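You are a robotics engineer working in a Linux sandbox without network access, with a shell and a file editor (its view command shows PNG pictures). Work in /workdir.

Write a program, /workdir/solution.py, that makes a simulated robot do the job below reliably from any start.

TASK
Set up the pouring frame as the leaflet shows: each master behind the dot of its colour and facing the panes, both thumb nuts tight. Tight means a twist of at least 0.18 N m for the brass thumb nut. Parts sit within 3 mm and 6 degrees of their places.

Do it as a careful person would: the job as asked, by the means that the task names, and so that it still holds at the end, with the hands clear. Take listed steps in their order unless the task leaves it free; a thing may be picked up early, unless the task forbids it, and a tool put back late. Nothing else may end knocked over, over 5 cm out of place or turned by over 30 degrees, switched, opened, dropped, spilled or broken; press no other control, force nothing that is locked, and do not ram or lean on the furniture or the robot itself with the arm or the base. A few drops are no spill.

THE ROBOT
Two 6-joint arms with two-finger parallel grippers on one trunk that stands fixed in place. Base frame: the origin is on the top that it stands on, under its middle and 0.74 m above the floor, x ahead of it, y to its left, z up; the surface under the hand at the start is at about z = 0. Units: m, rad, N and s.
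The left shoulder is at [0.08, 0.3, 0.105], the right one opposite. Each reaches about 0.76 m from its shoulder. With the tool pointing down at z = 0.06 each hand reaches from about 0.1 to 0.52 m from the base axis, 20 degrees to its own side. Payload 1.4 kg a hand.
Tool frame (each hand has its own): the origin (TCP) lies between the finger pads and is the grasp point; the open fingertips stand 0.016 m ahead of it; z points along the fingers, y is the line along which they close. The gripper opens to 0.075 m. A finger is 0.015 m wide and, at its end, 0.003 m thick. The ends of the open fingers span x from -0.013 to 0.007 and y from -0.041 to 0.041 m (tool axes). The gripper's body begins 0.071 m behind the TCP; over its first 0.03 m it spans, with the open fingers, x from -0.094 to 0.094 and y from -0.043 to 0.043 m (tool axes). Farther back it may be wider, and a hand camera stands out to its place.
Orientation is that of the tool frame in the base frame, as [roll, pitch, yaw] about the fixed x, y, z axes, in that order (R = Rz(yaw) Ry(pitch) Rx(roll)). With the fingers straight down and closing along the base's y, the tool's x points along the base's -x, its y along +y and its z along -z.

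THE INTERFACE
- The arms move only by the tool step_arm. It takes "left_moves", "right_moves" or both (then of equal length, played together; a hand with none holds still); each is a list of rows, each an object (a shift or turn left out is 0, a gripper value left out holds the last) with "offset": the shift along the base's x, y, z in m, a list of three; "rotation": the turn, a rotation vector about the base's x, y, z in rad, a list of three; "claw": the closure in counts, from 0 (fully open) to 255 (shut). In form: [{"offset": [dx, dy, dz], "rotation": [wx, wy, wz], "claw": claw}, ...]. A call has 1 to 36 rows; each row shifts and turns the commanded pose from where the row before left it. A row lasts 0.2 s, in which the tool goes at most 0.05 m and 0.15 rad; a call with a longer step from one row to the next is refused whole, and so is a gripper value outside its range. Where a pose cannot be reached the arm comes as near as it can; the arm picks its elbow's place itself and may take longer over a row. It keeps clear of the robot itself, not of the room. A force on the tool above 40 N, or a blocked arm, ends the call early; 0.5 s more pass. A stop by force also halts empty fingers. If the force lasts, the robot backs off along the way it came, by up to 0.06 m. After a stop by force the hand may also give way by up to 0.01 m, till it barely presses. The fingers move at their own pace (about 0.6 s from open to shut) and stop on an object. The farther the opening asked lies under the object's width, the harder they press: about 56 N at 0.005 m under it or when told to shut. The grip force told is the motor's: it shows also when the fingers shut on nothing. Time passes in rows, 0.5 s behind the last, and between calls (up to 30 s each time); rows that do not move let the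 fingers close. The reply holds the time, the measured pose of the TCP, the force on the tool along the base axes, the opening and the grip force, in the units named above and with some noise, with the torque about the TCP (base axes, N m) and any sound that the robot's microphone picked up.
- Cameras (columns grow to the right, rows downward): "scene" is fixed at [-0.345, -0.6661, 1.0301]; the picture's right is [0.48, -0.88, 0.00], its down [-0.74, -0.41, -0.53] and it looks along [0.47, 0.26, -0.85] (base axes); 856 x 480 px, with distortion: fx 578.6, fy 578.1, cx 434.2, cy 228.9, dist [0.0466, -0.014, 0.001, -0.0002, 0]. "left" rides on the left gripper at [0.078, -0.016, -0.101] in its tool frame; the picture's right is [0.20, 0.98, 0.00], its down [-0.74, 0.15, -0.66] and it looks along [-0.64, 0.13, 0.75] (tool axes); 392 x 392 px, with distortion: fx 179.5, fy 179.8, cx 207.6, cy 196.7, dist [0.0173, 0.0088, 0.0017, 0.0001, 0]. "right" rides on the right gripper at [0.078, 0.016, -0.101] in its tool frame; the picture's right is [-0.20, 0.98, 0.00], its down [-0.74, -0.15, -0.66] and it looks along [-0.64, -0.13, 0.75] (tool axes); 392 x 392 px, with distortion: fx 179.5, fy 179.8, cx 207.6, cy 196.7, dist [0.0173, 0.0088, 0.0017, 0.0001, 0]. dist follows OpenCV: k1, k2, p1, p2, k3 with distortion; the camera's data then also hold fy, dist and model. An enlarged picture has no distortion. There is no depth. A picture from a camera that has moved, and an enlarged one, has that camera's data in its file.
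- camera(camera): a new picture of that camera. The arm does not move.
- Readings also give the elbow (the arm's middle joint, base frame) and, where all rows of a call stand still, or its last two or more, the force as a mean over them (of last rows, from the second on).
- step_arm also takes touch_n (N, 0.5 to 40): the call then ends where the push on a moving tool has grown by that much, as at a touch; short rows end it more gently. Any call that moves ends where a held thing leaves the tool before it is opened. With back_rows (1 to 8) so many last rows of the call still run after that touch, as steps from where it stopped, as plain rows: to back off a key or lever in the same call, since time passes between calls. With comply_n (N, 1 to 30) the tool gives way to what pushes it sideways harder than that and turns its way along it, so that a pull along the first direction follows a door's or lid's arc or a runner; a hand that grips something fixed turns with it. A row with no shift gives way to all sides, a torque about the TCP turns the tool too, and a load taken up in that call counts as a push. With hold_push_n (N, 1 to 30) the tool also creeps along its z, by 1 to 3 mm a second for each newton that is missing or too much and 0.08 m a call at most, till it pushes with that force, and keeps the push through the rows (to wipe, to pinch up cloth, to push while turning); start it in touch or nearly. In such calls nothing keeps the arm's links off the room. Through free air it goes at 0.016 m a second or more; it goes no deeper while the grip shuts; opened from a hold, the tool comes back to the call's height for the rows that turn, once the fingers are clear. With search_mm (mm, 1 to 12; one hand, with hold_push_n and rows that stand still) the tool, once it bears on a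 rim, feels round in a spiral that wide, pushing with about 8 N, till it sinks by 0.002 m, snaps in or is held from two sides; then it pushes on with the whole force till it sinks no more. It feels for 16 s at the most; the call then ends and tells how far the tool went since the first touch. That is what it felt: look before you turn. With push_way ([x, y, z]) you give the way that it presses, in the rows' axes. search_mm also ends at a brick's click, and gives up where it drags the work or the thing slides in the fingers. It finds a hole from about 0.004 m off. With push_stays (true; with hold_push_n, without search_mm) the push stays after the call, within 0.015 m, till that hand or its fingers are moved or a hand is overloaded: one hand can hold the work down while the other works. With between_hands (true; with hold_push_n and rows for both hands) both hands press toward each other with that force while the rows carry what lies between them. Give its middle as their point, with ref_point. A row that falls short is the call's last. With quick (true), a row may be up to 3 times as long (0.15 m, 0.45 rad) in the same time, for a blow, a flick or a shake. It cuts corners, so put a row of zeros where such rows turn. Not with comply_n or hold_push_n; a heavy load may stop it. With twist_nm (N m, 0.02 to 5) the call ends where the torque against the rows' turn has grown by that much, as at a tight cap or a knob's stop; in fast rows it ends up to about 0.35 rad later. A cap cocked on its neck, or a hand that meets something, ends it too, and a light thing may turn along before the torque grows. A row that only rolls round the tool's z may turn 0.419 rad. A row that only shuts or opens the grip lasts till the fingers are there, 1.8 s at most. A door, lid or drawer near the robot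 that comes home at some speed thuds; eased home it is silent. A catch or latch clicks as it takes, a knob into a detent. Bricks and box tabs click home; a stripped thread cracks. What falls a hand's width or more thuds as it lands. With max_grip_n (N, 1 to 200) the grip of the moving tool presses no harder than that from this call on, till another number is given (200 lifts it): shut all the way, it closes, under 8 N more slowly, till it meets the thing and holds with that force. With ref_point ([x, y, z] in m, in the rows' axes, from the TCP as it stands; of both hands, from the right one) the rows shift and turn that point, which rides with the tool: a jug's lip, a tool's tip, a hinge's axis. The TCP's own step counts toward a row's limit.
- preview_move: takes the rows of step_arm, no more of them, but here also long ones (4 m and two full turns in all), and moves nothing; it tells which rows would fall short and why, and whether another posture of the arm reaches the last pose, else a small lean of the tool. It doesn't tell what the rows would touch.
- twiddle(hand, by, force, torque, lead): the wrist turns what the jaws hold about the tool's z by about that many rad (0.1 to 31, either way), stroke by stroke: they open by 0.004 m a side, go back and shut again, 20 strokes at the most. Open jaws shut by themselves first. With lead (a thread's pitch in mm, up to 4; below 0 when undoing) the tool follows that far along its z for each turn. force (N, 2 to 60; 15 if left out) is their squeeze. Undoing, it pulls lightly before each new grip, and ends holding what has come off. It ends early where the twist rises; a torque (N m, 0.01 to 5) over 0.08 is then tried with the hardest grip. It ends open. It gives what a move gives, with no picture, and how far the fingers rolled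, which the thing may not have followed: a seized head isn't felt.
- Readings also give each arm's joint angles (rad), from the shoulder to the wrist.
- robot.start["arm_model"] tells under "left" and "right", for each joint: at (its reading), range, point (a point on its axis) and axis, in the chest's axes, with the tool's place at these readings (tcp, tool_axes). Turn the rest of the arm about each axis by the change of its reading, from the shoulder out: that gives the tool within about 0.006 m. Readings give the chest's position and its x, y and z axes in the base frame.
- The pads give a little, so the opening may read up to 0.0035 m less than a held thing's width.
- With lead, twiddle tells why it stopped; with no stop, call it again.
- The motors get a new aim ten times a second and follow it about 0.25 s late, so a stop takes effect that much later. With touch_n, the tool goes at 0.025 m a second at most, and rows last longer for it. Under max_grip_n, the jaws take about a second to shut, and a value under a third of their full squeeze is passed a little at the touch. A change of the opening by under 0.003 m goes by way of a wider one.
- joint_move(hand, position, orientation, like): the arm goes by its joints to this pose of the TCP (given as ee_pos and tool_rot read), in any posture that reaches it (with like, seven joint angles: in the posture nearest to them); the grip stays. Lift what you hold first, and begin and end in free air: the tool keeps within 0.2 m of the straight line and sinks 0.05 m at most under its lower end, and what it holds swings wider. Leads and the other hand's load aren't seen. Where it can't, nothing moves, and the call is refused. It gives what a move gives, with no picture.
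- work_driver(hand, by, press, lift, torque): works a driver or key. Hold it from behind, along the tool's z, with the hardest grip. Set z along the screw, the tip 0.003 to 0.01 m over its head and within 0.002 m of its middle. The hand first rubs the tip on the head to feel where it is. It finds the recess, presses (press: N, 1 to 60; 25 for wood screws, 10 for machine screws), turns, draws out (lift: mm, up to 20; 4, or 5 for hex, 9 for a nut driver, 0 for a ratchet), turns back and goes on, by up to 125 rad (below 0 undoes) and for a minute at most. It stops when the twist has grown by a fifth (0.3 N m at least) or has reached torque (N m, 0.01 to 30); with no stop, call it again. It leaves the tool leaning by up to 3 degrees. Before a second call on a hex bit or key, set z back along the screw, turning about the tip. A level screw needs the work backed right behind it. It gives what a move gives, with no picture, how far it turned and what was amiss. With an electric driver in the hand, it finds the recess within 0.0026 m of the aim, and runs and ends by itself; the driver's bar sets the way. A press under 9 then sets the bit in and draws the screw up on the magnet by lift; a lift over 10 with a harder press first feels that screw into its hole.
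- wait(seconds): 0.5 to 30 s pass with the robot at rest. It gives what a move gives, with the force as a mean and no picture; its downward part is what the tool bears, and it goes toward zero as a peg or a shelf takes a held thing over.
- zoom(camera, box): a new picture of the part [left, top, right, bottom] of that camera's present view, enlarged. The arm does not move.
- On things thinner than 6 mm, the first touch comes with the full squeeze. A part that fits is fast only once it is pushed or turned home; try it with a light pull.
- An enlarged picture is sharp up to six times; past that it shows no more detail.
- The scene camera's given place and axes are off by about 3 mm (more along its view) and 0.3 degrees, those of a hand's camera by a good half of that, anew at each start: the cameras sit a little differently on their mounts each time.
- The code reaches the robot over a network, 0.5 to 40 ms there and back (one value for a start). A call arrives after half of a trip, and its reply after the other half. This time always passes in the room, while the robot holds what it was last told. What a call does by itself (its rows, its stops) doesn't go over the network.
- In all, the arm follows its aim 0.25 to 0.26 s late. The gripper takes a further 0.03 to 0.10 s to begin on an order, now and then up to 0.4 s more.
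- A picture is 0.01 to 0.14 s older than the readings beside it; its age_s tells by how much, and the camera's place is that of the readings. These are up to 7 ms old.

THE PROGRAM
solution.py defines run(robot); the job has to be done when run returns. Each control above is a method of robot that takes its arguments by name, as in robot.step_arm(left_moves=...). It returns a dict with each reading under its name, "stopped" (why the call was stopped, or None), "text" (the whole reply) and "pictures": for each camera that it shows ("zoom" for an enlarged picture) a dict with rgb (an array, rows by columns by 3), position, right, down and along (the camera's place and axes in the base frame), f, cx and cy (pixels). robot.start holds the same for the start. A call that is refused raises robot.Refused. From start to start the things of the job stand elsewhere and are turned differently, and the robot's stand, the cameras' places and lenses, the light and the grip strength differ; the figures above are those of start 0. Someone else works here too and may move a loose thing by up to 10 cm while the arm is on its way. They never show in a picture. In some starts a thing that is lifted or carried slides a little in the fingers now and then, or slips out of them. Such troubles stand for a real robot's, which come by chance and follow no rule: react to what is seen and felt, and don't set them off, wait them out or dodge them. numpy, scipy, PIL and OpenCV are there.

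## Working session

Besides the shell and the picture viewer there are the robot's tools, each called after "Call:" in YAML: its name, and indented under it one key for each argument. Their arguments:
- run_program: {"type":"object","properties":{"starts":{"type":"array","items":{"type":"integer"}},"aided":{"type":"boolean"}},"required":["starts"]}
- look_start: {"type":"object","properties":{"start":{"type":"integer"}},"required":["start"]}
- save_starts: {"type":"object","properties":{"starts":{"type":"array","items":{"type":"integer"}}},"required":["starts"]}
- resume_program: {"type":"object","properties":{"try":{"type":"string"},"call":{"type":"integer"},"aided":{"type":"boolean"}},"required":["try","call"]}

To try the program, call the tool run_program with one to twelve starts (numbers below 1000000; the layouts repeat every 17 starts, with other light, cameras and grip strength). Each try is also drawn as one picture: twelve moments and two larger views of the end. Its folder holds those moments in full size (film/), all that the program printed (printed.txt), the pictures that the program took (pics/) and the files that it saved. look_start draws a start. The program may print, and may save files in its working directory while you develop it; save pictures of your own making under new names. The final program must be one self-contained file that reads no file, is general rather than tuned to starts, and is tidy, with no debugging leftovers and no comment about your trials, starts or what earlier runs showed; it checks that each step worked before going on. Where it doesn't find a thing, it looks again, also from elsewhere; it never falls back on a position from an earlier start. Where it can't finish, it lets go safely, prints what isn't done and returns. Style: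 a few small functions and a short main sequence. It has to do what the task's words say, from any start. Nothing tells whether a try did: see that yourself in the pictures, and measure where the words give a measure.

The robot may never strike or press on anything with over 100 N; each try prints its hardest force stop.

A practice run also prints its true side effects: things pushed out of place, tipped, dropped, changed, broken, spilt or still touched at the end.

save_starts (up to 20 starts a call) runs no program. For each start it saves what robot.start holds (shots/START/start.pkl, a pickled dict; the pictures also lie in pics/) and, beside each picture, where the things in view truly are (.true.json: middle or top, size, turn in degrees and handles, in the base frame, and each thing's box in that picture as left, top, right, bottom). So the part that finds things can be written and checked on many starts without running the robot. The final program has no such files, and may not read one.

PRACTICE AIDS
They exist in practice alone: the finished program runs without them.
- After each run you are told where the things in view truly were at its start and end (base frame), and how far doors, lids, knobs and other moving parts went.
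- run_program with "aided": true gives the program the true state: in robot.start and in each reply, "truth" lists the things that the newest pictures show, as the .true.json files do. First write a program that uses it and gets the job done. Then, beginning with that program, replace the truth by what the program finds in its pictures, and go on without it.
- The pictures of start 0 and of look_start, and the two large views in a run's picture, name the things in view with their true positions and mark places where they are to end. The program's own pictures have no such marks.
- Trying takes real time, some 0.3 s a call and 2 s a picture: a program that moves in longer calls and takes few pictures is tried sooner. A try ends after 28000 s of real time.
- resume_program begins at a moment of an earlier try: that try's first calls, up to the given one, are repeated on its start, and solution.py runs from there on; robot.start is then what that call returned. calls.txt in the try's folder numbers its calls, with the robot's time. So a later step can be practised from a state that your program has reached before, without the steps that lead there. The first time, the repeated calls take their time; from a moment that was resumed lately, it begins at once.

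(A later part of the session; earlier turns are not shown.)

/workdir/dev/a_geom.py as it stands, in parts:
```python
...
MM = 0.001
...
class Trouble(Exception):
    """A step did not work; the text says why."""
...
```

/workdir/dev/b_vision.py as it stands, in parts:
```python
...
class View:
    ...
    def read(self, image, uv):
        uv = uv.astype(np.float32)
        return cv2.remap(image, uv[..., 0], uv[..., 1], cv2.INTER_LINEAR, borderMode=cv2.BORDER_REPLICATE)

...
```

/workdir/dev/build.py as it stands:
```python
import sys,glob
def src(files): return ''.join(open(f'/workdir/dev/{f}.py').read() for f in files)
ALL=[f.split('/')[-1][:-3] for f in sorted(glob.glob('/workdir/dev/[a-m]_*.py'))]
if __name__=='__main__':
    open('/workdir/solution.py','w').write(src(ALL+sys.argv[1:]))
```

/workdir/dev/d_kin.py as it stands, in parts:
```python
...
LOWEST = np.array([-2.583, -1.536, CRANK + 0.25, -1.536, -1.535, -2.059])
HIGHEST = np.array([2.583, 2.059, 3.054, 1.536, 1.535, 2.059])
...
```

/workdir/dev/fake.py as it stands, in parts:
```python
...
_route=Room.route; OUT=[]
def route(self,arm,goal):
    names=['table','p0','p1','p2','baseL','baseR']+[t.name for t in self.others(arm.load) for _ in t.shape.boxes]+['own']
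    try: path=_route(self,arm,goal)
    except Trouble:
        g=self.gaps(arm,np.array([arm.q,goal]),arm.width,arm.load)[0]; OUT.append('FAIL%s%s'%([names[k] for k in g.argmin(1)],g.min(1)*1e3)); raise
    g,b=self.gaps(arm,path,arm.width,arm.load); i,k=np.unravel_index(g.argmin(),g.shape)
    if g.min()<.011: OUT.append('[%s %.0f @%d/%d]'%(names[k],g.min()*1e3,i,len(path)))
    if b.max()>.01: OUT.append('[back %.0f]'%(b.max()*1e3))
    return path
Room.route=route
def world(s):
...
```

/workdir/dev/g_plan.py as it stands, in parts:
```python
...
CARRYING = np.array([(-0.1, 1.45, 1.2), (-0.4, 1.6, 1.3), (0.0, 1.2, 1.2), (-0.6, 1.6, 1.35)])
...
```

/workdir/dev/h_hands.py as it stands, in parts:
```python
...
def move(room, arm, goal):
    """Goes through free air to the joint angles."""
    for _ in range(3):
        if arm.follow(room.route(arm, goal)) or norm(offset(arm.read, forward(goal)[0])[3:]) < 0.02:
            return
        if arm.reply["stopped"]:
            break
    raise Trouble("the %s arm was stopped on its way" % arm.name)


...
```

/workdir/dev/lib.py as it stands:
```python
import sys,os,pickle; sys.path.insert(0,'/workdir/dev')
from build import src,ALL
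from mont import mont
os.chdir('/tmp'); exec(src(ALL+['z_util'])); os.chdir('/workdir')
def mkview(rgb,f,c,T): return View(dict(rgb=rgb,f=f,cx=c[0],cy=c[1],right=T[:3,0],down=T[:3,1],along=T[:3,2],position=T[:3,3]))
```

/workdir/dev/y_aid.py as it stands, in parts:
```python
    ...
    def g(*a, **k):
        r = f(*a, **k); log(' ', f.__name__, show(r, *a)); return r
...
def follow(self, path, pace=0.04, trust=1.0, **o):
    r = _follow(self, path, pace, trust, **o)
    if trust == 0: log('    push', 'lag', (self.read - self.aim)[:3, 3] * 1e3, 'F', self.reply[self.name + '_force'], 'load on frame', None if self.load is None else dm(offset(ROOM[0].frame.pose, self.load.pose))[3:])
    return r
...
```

```bash
cd /workdir; python3 - <<'E'
s=open('dev/g_plan.py').read()
a=s.index('    def route(')
s=s[:a]+'''    def way(self, arm, corners):
        """A way through these joint angles: (its cost, its corners, its points, their distances to all things)."""
        path = np.vstack([np.linspace(a, b, int(norm((b - a) * (2, 2, 2, 1, 1, 1)) / 0.07) + 2)[1:]
                          for a, b in zip(corners, corners[1:])])
        gaps, behind = self.gaps(arm, path, arm.width, arm.load)
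        risk = 10 * np.exp(-gaps.min(1) / (5 * MM)) + 0.3 * np.logaddexp(0, behind / (8 * MM))
        return risk.sum() + 0.02 * len(path), corners, path, gaps.min(1)

    def route(self, arm, goal):
        """A clear way to the goal, lifted towards a carrying posture as needed, and the pace for each of its points."""
        ends, rng = np.array([arm.q, goal]), np.random.default_rng(0)
        best = self.way(arm, ends[[0, 0, 1, 1]])
        for share, posture in itertools.product((0.3, 0.6, 1), CARRYING) if best[3].min() < 0.03 else ():
            lifted = ends + share * (np.c_[ends[:, 0], [posture] * 2, (0, 0), ends[:, 5]] - ends)
            best = min(best, self.way(arm, [arm.q, *lifted, goal]), key=lambda way: way[0])
        for _ in range(60):
            if best[3].min() > min(0.02, best[3][0] - 2 * MM, best[3][-1] - 2 * MM):
                break
            varied = np.clip(best[1][1:3] + rng.normal(0, 0.2, (2, 6)) * (rng.random((2, 6)) < 0.4), LOWEST + 0.1, HIGHEST - 0.1)
            best = min(best, self.way(arm, [arm.q, *varied, goal]), key=lambda way: way[0])
        if best[3].min() < min(0, best[3][0] - 1 * MM):
            raise Trouble("no clear way for the %s arm" % arm.name)
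        return best[2], np.clip(best[3], 0.008, 0.04)
'''
open('dev/g_plan.py','w').write(s)
s=open('dev/h_hands.py').read()
s=s.replace("arm.follow(room.route(arm, goal))","arm.follow(*room.route(arm, goal))")
open('dev/h_hands.py','w').write(s)
s=open('dev/fake.py').read()
s=s.replace("try: path=_route(self,arm,goal)","try: path,pace=_route(self,arm,goal)").replace("    return path\n","    return path,pace\n")
s=s.replace("if g.min()<.011:","if g.min()<.008:")
open('dev/fake.py','w').write(s)
E
python3 dev/build.py z_util y_aid x2;  (OMP_NUM_THREADS=1 python3 dev/fake.py 2 6 7 > /tmp/f1.txt 2>&1 &  OMP_NUM_THREADS=1 python3 dev/fake.py 10 14 > /tmp/f2.txt 2>&1; wait); cat /tmp/f1.txt /tmp/f2.txt
```

```text
2 for L0/16 L14/16 L14/16 L29/16 sil gol L7/9 [frame 8 @0/56] cop tea R15/6 div L15/6 L7/6 L7/6 pan L22/4 L29/4 pla L15/44 nut R22/26 L29/26 [baseR 4 @96/98] [baseR 5 @0/67] 20s 1422 rows
6 for L7/16 R7/16 L14/16 R29/16 sil R29/11 gol R15/9 cop R15/22 tea R7/6 div L15/6 L7/6 L7/6 pan R29/4 R29/4 pla L15/44 nut R15/26 30s 1613 rows
7 for R7/16 L14/16 L29/16 [back 22] [back 21] R14/16 [back 64] [back 64] sil R29/11 gol L15/9 cop R15/10 tea R7/6 div L15/6 L7/6 L7/6 pan R29/4 R29/4 pla L15/44 nut R15/26 29s 1612 rows
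10 for L14/16 L29/16 R29/16 R29/16 [back 24] [back 23] sil L7/11 [frame 2 @0/139] [baseR 7 @2/52] gol L7/9 cop L15/10 [baseR 7 @43/46] [baseR 7 @6/50] tea L29/6 div L15/6 L7/6 L0/6 pan L22/4 L29/4 pla L7/44 nut R29/26 21s 1447 rows
14 for R29/16 R22/16 L14/16 [back 22] [back 22] R22/16 [frame 6 @100/106] sil L7/11 [frame 5 @0/113] gol L7/9 cop R29/22 tea R15/6 div L15/6 L7/6 L0/6 pan L22/4 L37/4 pla L15/44 nut 31s 1430 rows
```

Call:
run_program:
  starts: [6,9,12,10]
  aided: true

```text
start 6: the program crashed; ended at 822 s after 600 calls; force stops 0; side effects: none; picture: runs/013_start6/film.png
truly, at the start (base frame, m): pouring frame middle [0.312, 0.089, 0.056], turned -87.0 degrees; brass sprue former middle [0.14, -0.232, 0.011], turned -148.0 degrees; silver signet master middle [0.333, -0.224, 0.026], turned -88.0 degrees; brass sprue former middle [0.395, 0.052, 0.011], turned 115.0 degrees; gold band master middle [0.329, -0.136, 0.025], turned -88.0 degrees; brass sprue former middle [0.207, -0.063, 0.011], turned -109.0 degrees; copper stone master middle [0.335, -0.268, 0.029], turned -88.0 degrees; brass sprue former middle [0.12, -0.137, 0.011], turned -31.0 degrees; teal heart master middle [0.331, -0.18, 0.025], turned -88.0 degrees; aluminium divider middle [0.279, 0.283, 0.044], turned 5.0 degrees; aluminium divider middle [0.334, 0.288, 0.044], turned 5.0 degrees; aluminium divider middle [0.388, 0.293, 0.044], turned 5.0 degrees; clear pane middle [0.428, -0.221, 0.04], turned -85.0 degrees; clear pane middle [0.469, -0.218, 0.04], turned -85.0 degrees; blue top plate middle [0.447, 0.07, 0.005], turned -90.0 degrees; brass thumb nut middle [0.269, -0.33, 0.008], turned -117.0 degrees
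truly, at the end (base frame, m): pouring frame middle [0.312, 0.089, 0.056], turned -87.0 degrees; brass sprue former middle [0.317, 0.014, 0.02], turned 7.0 degrees; silver signet master middle [0.308, 0.162, 0.043], turned -86.0 degrees; brass sprue former middle [0.31, 0.114, 0.02], turned 122.0 degrees; gold band master middle [0.31, 0.113, 0.042], turned -86.0 degrees; brass sprue former middle [0.307, 0.164, 0.02], turned -13.0 degrees; copper stone master middle [0.312, 0.063, 0.046], turned -87.0 degrees; brass sprue former middle [0.314, 0.064, 0.02], turned -26.0 degrees; teal heart master middle [0.317, 0.013, 0.042], turned -87.0 degrees; aluminium divider middle [0.315, 0.039, 0.046], turned 94.0 degrees; aluminium divider middle [0.312, 0.089, 0.046], turned 94.0 degrees; aluminium divider middle [0.309, 0.139, 0.046], turned 94.0 degrees; clear pane middle [0.428, -0.221, 0.04], turned -85.0 degrees; clear pane middle [0.469, -0.218, 0.04], turned -85.0 degrees; blue top plate middle [0.447, 0.07, 0.005], turned -90.0 degrees; brass thumb nut middle [0.269, -0.33, 0.008], turned -117.0 degrees
Traceback (most recent call last):
  File "solution.py", line 1247, in run
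    pick(room, arm, part, grip); place(room, arm, seats.pop(j)); let_go(room, arm); parts.remove(part)
    ~~~~^^^^^^^^^^^^^^^^^^^^^^^
  File "solution.py", line 885, in pick
    raise Trouble("it is not where it was seen")
<run_path>.Trouble: it is not where it was seen

start 9: the program crashed; ended at 875 s after 688 calls; force stops 0; side effects: pf pane1 is still touched; picture: runs/013_start9/film.png
truly, at the start (base frame, m): pouring frame middle [0.354, -0.017, 0.056], turned -87.0 degrees; brass sprue former middle [0.271, -0.129, 0.011], turned -107.0 degrees; silver signet master middle [0.247, -0.337, 0.026], turned -77.0 degrees; brass sprue former middle [0.454, -0.124, 0.011], turned 8.0 degrees; gold band master middle [0.228, -0.251, 0.025], turned -77.0 degrees; brass sprue former middle [0.383, -0.523, 0.011], turned -169.0 degrees; copper stone master middle [0.256, -0.38, 0.029], turned -77.0 degrees; brass sprue former middle [0.211, -0.07, 0.011], turned -159.0 degrees; teal heart master middle [0.237, -0.294, 0.025], turned -77.0 degrees; aluminium divider middle [0.149, 0.131, 0.044], turned -32.0 degrees; aluminium divider middle [0.195, 0.102, 0.044], turned -32.0 degrees; aluminium divider middle [0.242, 0.073, 0.044], turned -32.0 degrees; clear pane middle [0.391, -0.322, 0.04], turned -80.0 degrees; clear pane middle [0.432, -0.315, 0.04], turned -80.0 degrees; blue top plate middle [0.47, 0.038, 0.005], turned -95.0 degrees; brass thumb nut middle [0.196, -0.462, 0.008], turned -117.0 degrees
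truly, at the end (base frame, m): pouring frame middle [0.354, -0.017, 0.056], turned -87.0 degrees; brass sprue former middle [0.35, 0.058, 0.02], turned 60.0 degrees; silver signet master middle [0.35, 0.059, 0.043], turned 93.0 degrees; brass sprue former middle [0.355, -0.042, 0.02], turned -62.0 degrees; gold band master middle [0.353, 0.007, 0.042], turned -87.0 degrees; brass sprue former middle [0.358, -0.092, 0.02], turned 75.0 degrees; copper stone master middle [0.353, -0.042, 0.046], turned -88.0 degrees; brass sprue former middle [0.352, 0.009, 0.02], turned -140.0 degrees; teal heart master middle [0.358, -0.092, 0.042], turned 93.0 degrees; aluminium divider middle [0.351, 0.033, 0.046], turned 93.0 degrees; aluminium divider middle [0.356, -0.067, 0.046], turned -88.0 degrees; aluminium divider middle [0.354, -0.017, 0.046], turned -87.0 degrees; clear pane middle [0.338, -0.03, 0.141], turned 93.0 degrees; clear pane middle [0.432, -0.315, 0.04], turned -81.0 degrees; blue top plate middle [0.47, 0.038, 0.005], turned -95.0 degrees; brass thumb nut middle [0.196, -0.462, 0.008], turned -117.0 degrees
Traceback (most recent call last):
  File "solution.py", line 1247, in run
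    pick(room, arm, part, grip); place(room, arm, seats.pop(j)); let_go(room, arm); parts.remove(part)
                                 ~~~~~^^^^^^^^^^^^^^^^^^^^^^^^^
  File "solution.py", line 930, in place
    raise Trouble("it does not go in")
<run_path>.Trouble: it does not go in

start 12: the program crashed; ended at 700 s after 470 calls; force stops 0; side effects: none; picture: runs/013_start12/film.png
truly, at the start (base frame, m): pouring frame middle [0.36, 0.134, 0.056], turned -89.0 degrees; brass sprue former middle [0.499, 0.138, 0.011], turned 51.0 degrees; silver signet master middle [0.316, -0.167, 0.026], turned -90.0 degrees; brass sprue former middle [0.262, 0.109, 0.011], turned 18.0 degrees; gold band master middle [0.316, -0.079, 0.025], turned -90.0 degrees; brass sprue former middle [0.284, 0.006, 0.011], turned 105.0 degrees; copper stone master middle [0.316, -0.211, 0.029], turned -90.0 degrees; brass sprue former middle [0.203, -0.073, 0.011], turned 42.0 degrees; teal heart master middle [0.316, -0.123, 0.025], turned -90.0 degrees; aluminium divider middle [0.165, 0.235, 0.044], turned -32.0 degrees; aluminium divider middle [0.212, 0.206, 0.044], turned -32.0 degrees; aluminium divider middle [0.258, 0.177, 0.044], turned -32.0 degrees; clear pane middle [0.402, -0.191, 0.04], turned -101.0 degrees; clear pane middle [0.443, -0.199, 0.04], turned -101.0 degrees; blue top plate middle [0.447, 0.12, 0.005], turned -90.0 degrees; brass thumb nut middle [0.139, -0.192, 0.008], turned -87.0 degrees
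truly, at the end (base frame, m): pouring frame middle [0.36, 0.134, 0.056], turned -89.0 degrees; brass sprue former middle [0.36, 0.109, 0.02], turned 52.0 degrees; silver signet master middle [0.359, 0.209, 0.043], turned -90.0 degrees; brass sprue former middle [0.361, 0.058, 0.02], turned -116.0 degrees; gold band master middle [0.359, 0.159, 0.042], turned -90.0 degrees; brass sprue former middle [0.359, 0.209, 0.02], turned 165.0 degrees; copper stone master middle [0.358, 0.108, 0.046], turned -89.0 degrees; teal heart master middle [0.361, 0.058, 0.042], turned -89.0 degrees; clear pane middle [0.402, -0.191, 0.04], turned -101.0 degrees; clear pane middle [0.443, -0.199, 0.04], turned -101.0 degrees; blue top plate middle [0.447, 0.12, 0.005], turned -90.0 degrees; brass thumb nut middle [0.139, -0.192, 0.008], turned -87.0 degrees; brass thumb nut middle [0.303, -0.319, 0.008], turned -93.0 degrees; pane board middle [0.422, -0.195, 0.008], turned -101.0 degrees; master board middle [0.292, -0.145, 0.007], turned -90.0 degrees; pouring frame leaflet middle [0.631, 0.06, 0.133], turned -90.0 degrees
Traceback (most recent call last):
  File "solution.py", line 1247, in run
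    pick(room, arm, part, grip); place(room, arm, seats.pop(j)); let_go(room, arm); parts.remove(part)
    ~~~~^^^^^^^^^^^^^^^^^^^^^^^
  File "solution.py", line 885, in pick
    raise Trouble("it is not where it was seen")
<run_path>.Trouble: it is not where it was seen

start 10: the program crashed; ended at 295 s after 145 calls; force stops 0; side effects: none; picture: runs/013_start10/film.png
truly, at the start (base frame, m): pouring frame middle [0.36, 0.189, 0.056], turned -90.0 degrees; brass sprue former middle [0.463, 0.089, 0.011], turned 168.0 degrees; silver signet master middle [0.191, -0.078, 0.026], turned -71.0 degrees; brass sprue former middle [0.508, -0.16, 0.011], turned -169.0 degrees; gold band master middle [0.163, 0.005, 0.025], turned -71.0 degrees; brass sprue former middle [0.24, -0.23, 0.011], turned -56.0 degrees; copper stone master middle [0.206, -0.12, 0.029], turned -71.0 degrees; brass sprue former middle [0.552, -0.251, 0.011], turned -162.0 degrees; teal heart master middle [0.177, -0.037, 0.025], turned -71.0 degrees; aluminium divider middle [0.203, 0.408, 0.044], turned -15.0 degrees; aluminium divider middle [0.256, 0.394, 0.044], turned -15.0 degrees; aluminium divider middle [0.309, 0.379, 0.044], turned -15.0 degrees; clear pane middle [0.382, -0.088, 0.04], turned -86.0 degrees; clear pane middle [0.424, -0.085, 0.04], turned -86.0 degrees; blue top plate middle [0.477, 0.271, 0.005], turned 82.0 degrees; brass thumb nut middle [0.138, -0.225, 0.008], turned -57.0 degrees
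truly, at the end (base frame, m): pouring frame middle [0.36, 0.189, 0.056], turned -90.0 degrees; brass sprue former middle [0.463, 0.089, 0.011], turned 168.0 degrees; silver signet master middle [0.191, -0.078, 0.026], turned -71.0 degrees; brass sprue former middle [0.508, -0.16, 0.011], turned -169.0 degrees; gold band master middle [0.163, 0.005, 0.025], turned -71.0 degrees; brass sprue former middle [0.24, -0.23, 0.011], turned -56.0 degrees; copper stone master middle [0.206, -0.12, 0.029], turned -71.0 degrees; brass sprue former middle [0.552, -0.251, 0.011], turned -162.0 degrees; teal heart master middle [0.177, -0.037, 0.025], turned -71.0 degrees; aluminium divider middle [0.203, 0.408, 0.044], turned -15.0 degrees; aluminium divider middle [0.256, 0.394, 0.044], turned -15.0 degrees; aluminium divider middle [0.309, 0.379, 0.044], turned -15.0 degrees; clear pane middle [0.382, -0.088, 0.04], turned -86.0 degrees; clear pane middle [0.424, -0.085, 0.04], turned -86.0 degrees; blue top plate middle [0.477, 0.271, 0.005], turned 82.0 degrees; brass thumb nut middle [0.138, -0.225, 0.008], turned -57.0 degrees
Traceback (most recent call last):
  File "solution.py", line 1239, in run
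    room = prelude(Counting(robot))
  File "solution.py", line 1206, in prelude
    ROOM.append(room); room.dots = survey(room); log('DOTS', room.dots, 'time', room.arms[0].reply['time_s'])
                                   ~~~~~~^^^^^^
  File "solution.py", line 1137, in survey
    for name, seat in zip(colours_on(room, board, np.array([act(seat, crown) for seat in seats])), seats):
                          ~~~~~~~~~~^^^^^^^^^^^^^^^^^^^^^^^^^^^^^^^^^^^^^^^^^^^^^^^^^^^^^^^^^^^^^
  File "solution.py", line 1117, in colours_on
    raise Trouble("the colours on the %s are not clear" % thing.name)
<run_path>.Trouble: the colours on the master board are not clear
```

```bash
cd /workdir/runs; for s in 6 12; do echo "-- $s"; tail -4 013_start$s/log.txt | cut -c1-150; done; echo -- 10; tail -7 013_start10/log.txt | cut -c1-150; echo -- 9; awk '/== pane/{f=1} f' 013_start9/log.txt | head -36| cut -c1-150
```

```text
-- 6
   #190 right PANE met 0.82 [-0.24  0.2  -0.1   0.02 -0.01 -0.38] sd [0.34 0.92 0.45]
  settle True t=821 miss [-0.16 -0.1   0.09 -0.09  0.15 -0.4 ]
   #191 right PANE_BOARD met 1.00 [-0.04 -0.02  0.33 -0.47  6.33 -2.64] sd [0.11 0.76 0.3 ]
   #192 right PANE met 0.39 [ 1.61  0.03 -1.25 -0.43  0.22 -0.01] sd [0.36 0.98 0.47]
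-- 12
== divider [ 0.42 -0.16  0.  ] 2 right lean 30 w 6 t 689.5
  set_jaws 20.0 -> 20.0 f=0
   #223 right DIVIDER_BOARD met 0.77 [ 0.08  0.09 -0.11 -2.16 -0.35 -1.22] sd [0.28 0.35 0.54]
   #224 right DIVIDER met 0.00 [-0.   -0.01  0.01  0.02 -0.   -0.  ] sd [0.47 0.99 0.5 ]
-- 10
   #90 scene PANE_BOARD met 0.52 [-0.18  0.59  0.04  0.78 10.25  0.25] sd [0.99 1.22 2.26]
   #91 right MASTER_BOARD met 0.83 [ 0.08 -0.05 -0.23 -0.04  0.03 -0.32] sd [0.11 0.11 0.32]
   #92 right MASTER_BOARD met 0.90 [-0.01  0.19  0.17 -1.1   0.97 -0.19] sd [0.13 0.17 0.66]
   #93 right MASTER_BOARD met 0.94 [ 0.13  0.02 -0.13 -0.19 -0.84 -0.36] sd [0.08 0.1  0.31]
   #94 right MASTER_BOARD met 0.85 [ 0.05 -0.04  0.03 -0.88  0.57 -0.48] sd [0.31 0.15 0.89]
   #95 right MASTER_BOARD met 0.95 [ 0.11 -0.36 -0.02  0.1  -0.05 -0.52] sd [0.14 0.1  0.35]
   #96 right MASTER_BOARD met 0.92 [-0.14 -0.16  0.26 -1.14  0.21 -0.33] sd [0.09 0.22 0.32]
-- 9
== pane [ 0.4  -0.32  0.01] 1 right lean 23 w 4 t 696.4
  set_jaws 18.0 -> 17.9 f=0
   #191 right PANE_BOARD met 1.00 [ 0.06  0.   -0.11  0.86 -1.22  0.09] sd [0.08 0.71 0.31]
   #192 right PANE met 0.95 [-0.02 -0.33  0.01  0.02  0.08 -0.24] sd [0.37 0.94 0.47]
  settle True t=762 miss [-0.05  0.16 -0.12  0.61  0.14  0.31]
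   #193 right PANE_BOARD met 1.00 [-0.22  0.03 -0.22 -0.44 -7.18 -4.32] sd [0.09 1.01 0.33]
   #194 right PANE met 0.84 [-0.05 -0.29  0.1   0.12  0.   -0.14] sd [0.4  0.98 0.47]
  settle True t=767 miss [-0.14 -0.01  0.11 -0.2  -0.34  2.13]
  settle True t=770 miss [-0.08  0.04  0.   -0.58  0.11  0.58]
  set_jaws 0.0 -> 3.0 f=55
   #195 right PANE met 0.96 [-0.74 -0.69  0.12 -0.02 -0.76  1.35] sd [0.11 1.63 0.73]
   #196 right FRAME met 0.85 [-0.13  0.06 -0.09  0.02 -0.18  1.86] sd [0.11 0.36 0.45]
   #197 right PANE met 0.94 [-1.67 -0.3   0.05 -0.73 -1.82 -0.13] sd [0.12 1.67 0.88]
  settle True t=789 miss [ 0.04  0.02  0.2  -0.84 -0.56  0.44]
   #198 right FRAME met 0.80 [-0.3  -0.04 -0.15  0.1  -1.68  1.96] sd [0.11 0.31 0.41]
   #199 right PANE met 0.96 [-1.58 -0.34  0.08 -0.72 -1.72 -0.25] sd [0.12 1.68 0.87]
  settle True t=794 miss [ 0.19 -0.11 -0.05 -1.18  0.39 -0.34]
    push lag [-0.87 -0.82 -0.84] F [0.9, 1.9, 0.3] load on frame [-15.27  -1.17  78.84]
    push lag [-2.3  -1.12  6.  ] F [2.9, 2.9, 3.9] load on frame [-15.85  -0.73  75.85]
    push lag [-1.78 -1.52  8.33] F [1.6, 2.5, 4.4] load on frame [-15.39  -1.03  75.33]
    push lag [-1.68 -2.12  9.21] F [-0.5, 0.3, 2.3] load on frame [-14.9   -1.51  75.76]
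    push lag [-1.18 -2.42  8.05] F [-0.9, 0.6, 1.8] load on frame [-14.25  -2.18  75.14]
    push lag [-0.77 -3.02  8.17] F [0.5, 1.3, 3.6] load on frame [-13.86  -2.94  74.56]
    push lag [-1.29 -2.82  2.02] F [-1.0, -1.5, -1.1] load on frame [-14.63  -3.1   98.17]
   #200 right FRAME met 0.84 [-0.29  0.1  -0.09 -0.4  -1.05  1.64] sd [0.12 0.31 0.44]
   #201 right PANE met 0.93 [-1.31 -0.34  0.07 -0.7  -1.43 -0.07] sd [0.13 1.7  0.88]
  settle True t=813 miss [-0.04 -0.06  0.01 -1.18  0.18  0.47]
   #202 right FRAME met 0.82 [-0.25  0.02 -0.03 -0.98 -0.28  2.16] sd [0.11 0.3  0.4 ]
   #203 right PANE met 0.96 [-1.35 -0.35  0.08 -0.72 -1.46 -0.12] sd [0.12 1.67 0.86]
  settle True t=818 miss [ 0.4  -0.06 -0.25  0.2  -0.47  2.46]
    push lag [ 0.18 -0.47 -0.36] F [-0.8, 0.0, -0.3] load on frame [-14.19  -1.25  82.19]
    push lag [0.35 0.03 0.56] F [3.1, 2.0, 2.6] load on frame [-14.01  -0.72  73.69]
    push lag [-0.49 -0.77  9.26] F [0.9, 1.6, 3.7] load on frame [-13.96  -0.83  73.9 ]
    push lag [-0.29 -1.17  8.59] F [1.5, 0.5, 2.7] load on frame [-13.54  -1.25  73.62]
    push lag [ 0.31 -1.37  7.97] F [-1.1, 1.0, 2.0] load on frame [-12.99  -1.9   72.79]
    push lag [ 1.42 -1.57  8.02] F [0.4, 1.6, 4.1] load on frame [-12.28  -2.11  71.84]
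```

```bash
cd /workdir; ls; ls dev; wc -l dev/*.py
```

```text
dev
pics
runs
shots
solution.py
start0
007_start6.pkl
007_start7.pkl
__pycache__
a_geom.py
b_vision.py
build.py
c1.py
c2.py
c3.py
c_shapes.py
d_kin.py
e_arm.py
err1.py
err2.py
err3.py
f_sight.py
fake.py
fit.py
g.py
g2.py
g3.py
g_plan.py
geo.py
h_hands.py
i_find.py
kin.py
lib.py
list.py
mm.py
mont.py
mv.py
s1.py
s2.py
s3.py
s4.py
shp.py
t_kin.py
t_plan.py
top.py
v
vis.py
x1.py
x2.py
x3.py
y_aid.py
z_util.py
   168 dev/a_geom.py
   122 dev/b_vision.py
     5 dev/build.py
    24 dev/c1.py
    11 dev/c2.py
     8 dev/c3.py
    94 dev/c_shapes.py
    94 dev/d_kin.py
   112 dev/e_arm.py
    15 dev/err1.py
    31 dev/err2.py
    32 dev/err3.py
   102 dev/f_sight.py
    59 dev/fake.py
    88 dev/fit.py
    17 dev/g.py
    17 dev/g2.py
    45 dev/g3.py
   122 dev/g_plan.py
    70 dev/geo.py
   123 dev/h_hands.py
   202 dev/i_find.py
    34 dev/kin.py
     5 dev/lib.py
    13 dev/list.py
     7 dev/mm.py
    14 dev/mont.py
    22 dev/mv.py
     9 dev/s1.py
    23 dev/s2.py
    16 dev/s3.py
     6 dev/s4.py
    49 dev/shp.py
    11 dev/t_kin.py
    39 dev/t_plan.py
    14 dev/top.py
    37 dev/vis.py
    51 dev/x1.py
    13 dev/x2.py
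    19 dev/x3.py
    78 dev/y_aid.py
    19 dev/z_util.py
  2040 total
```

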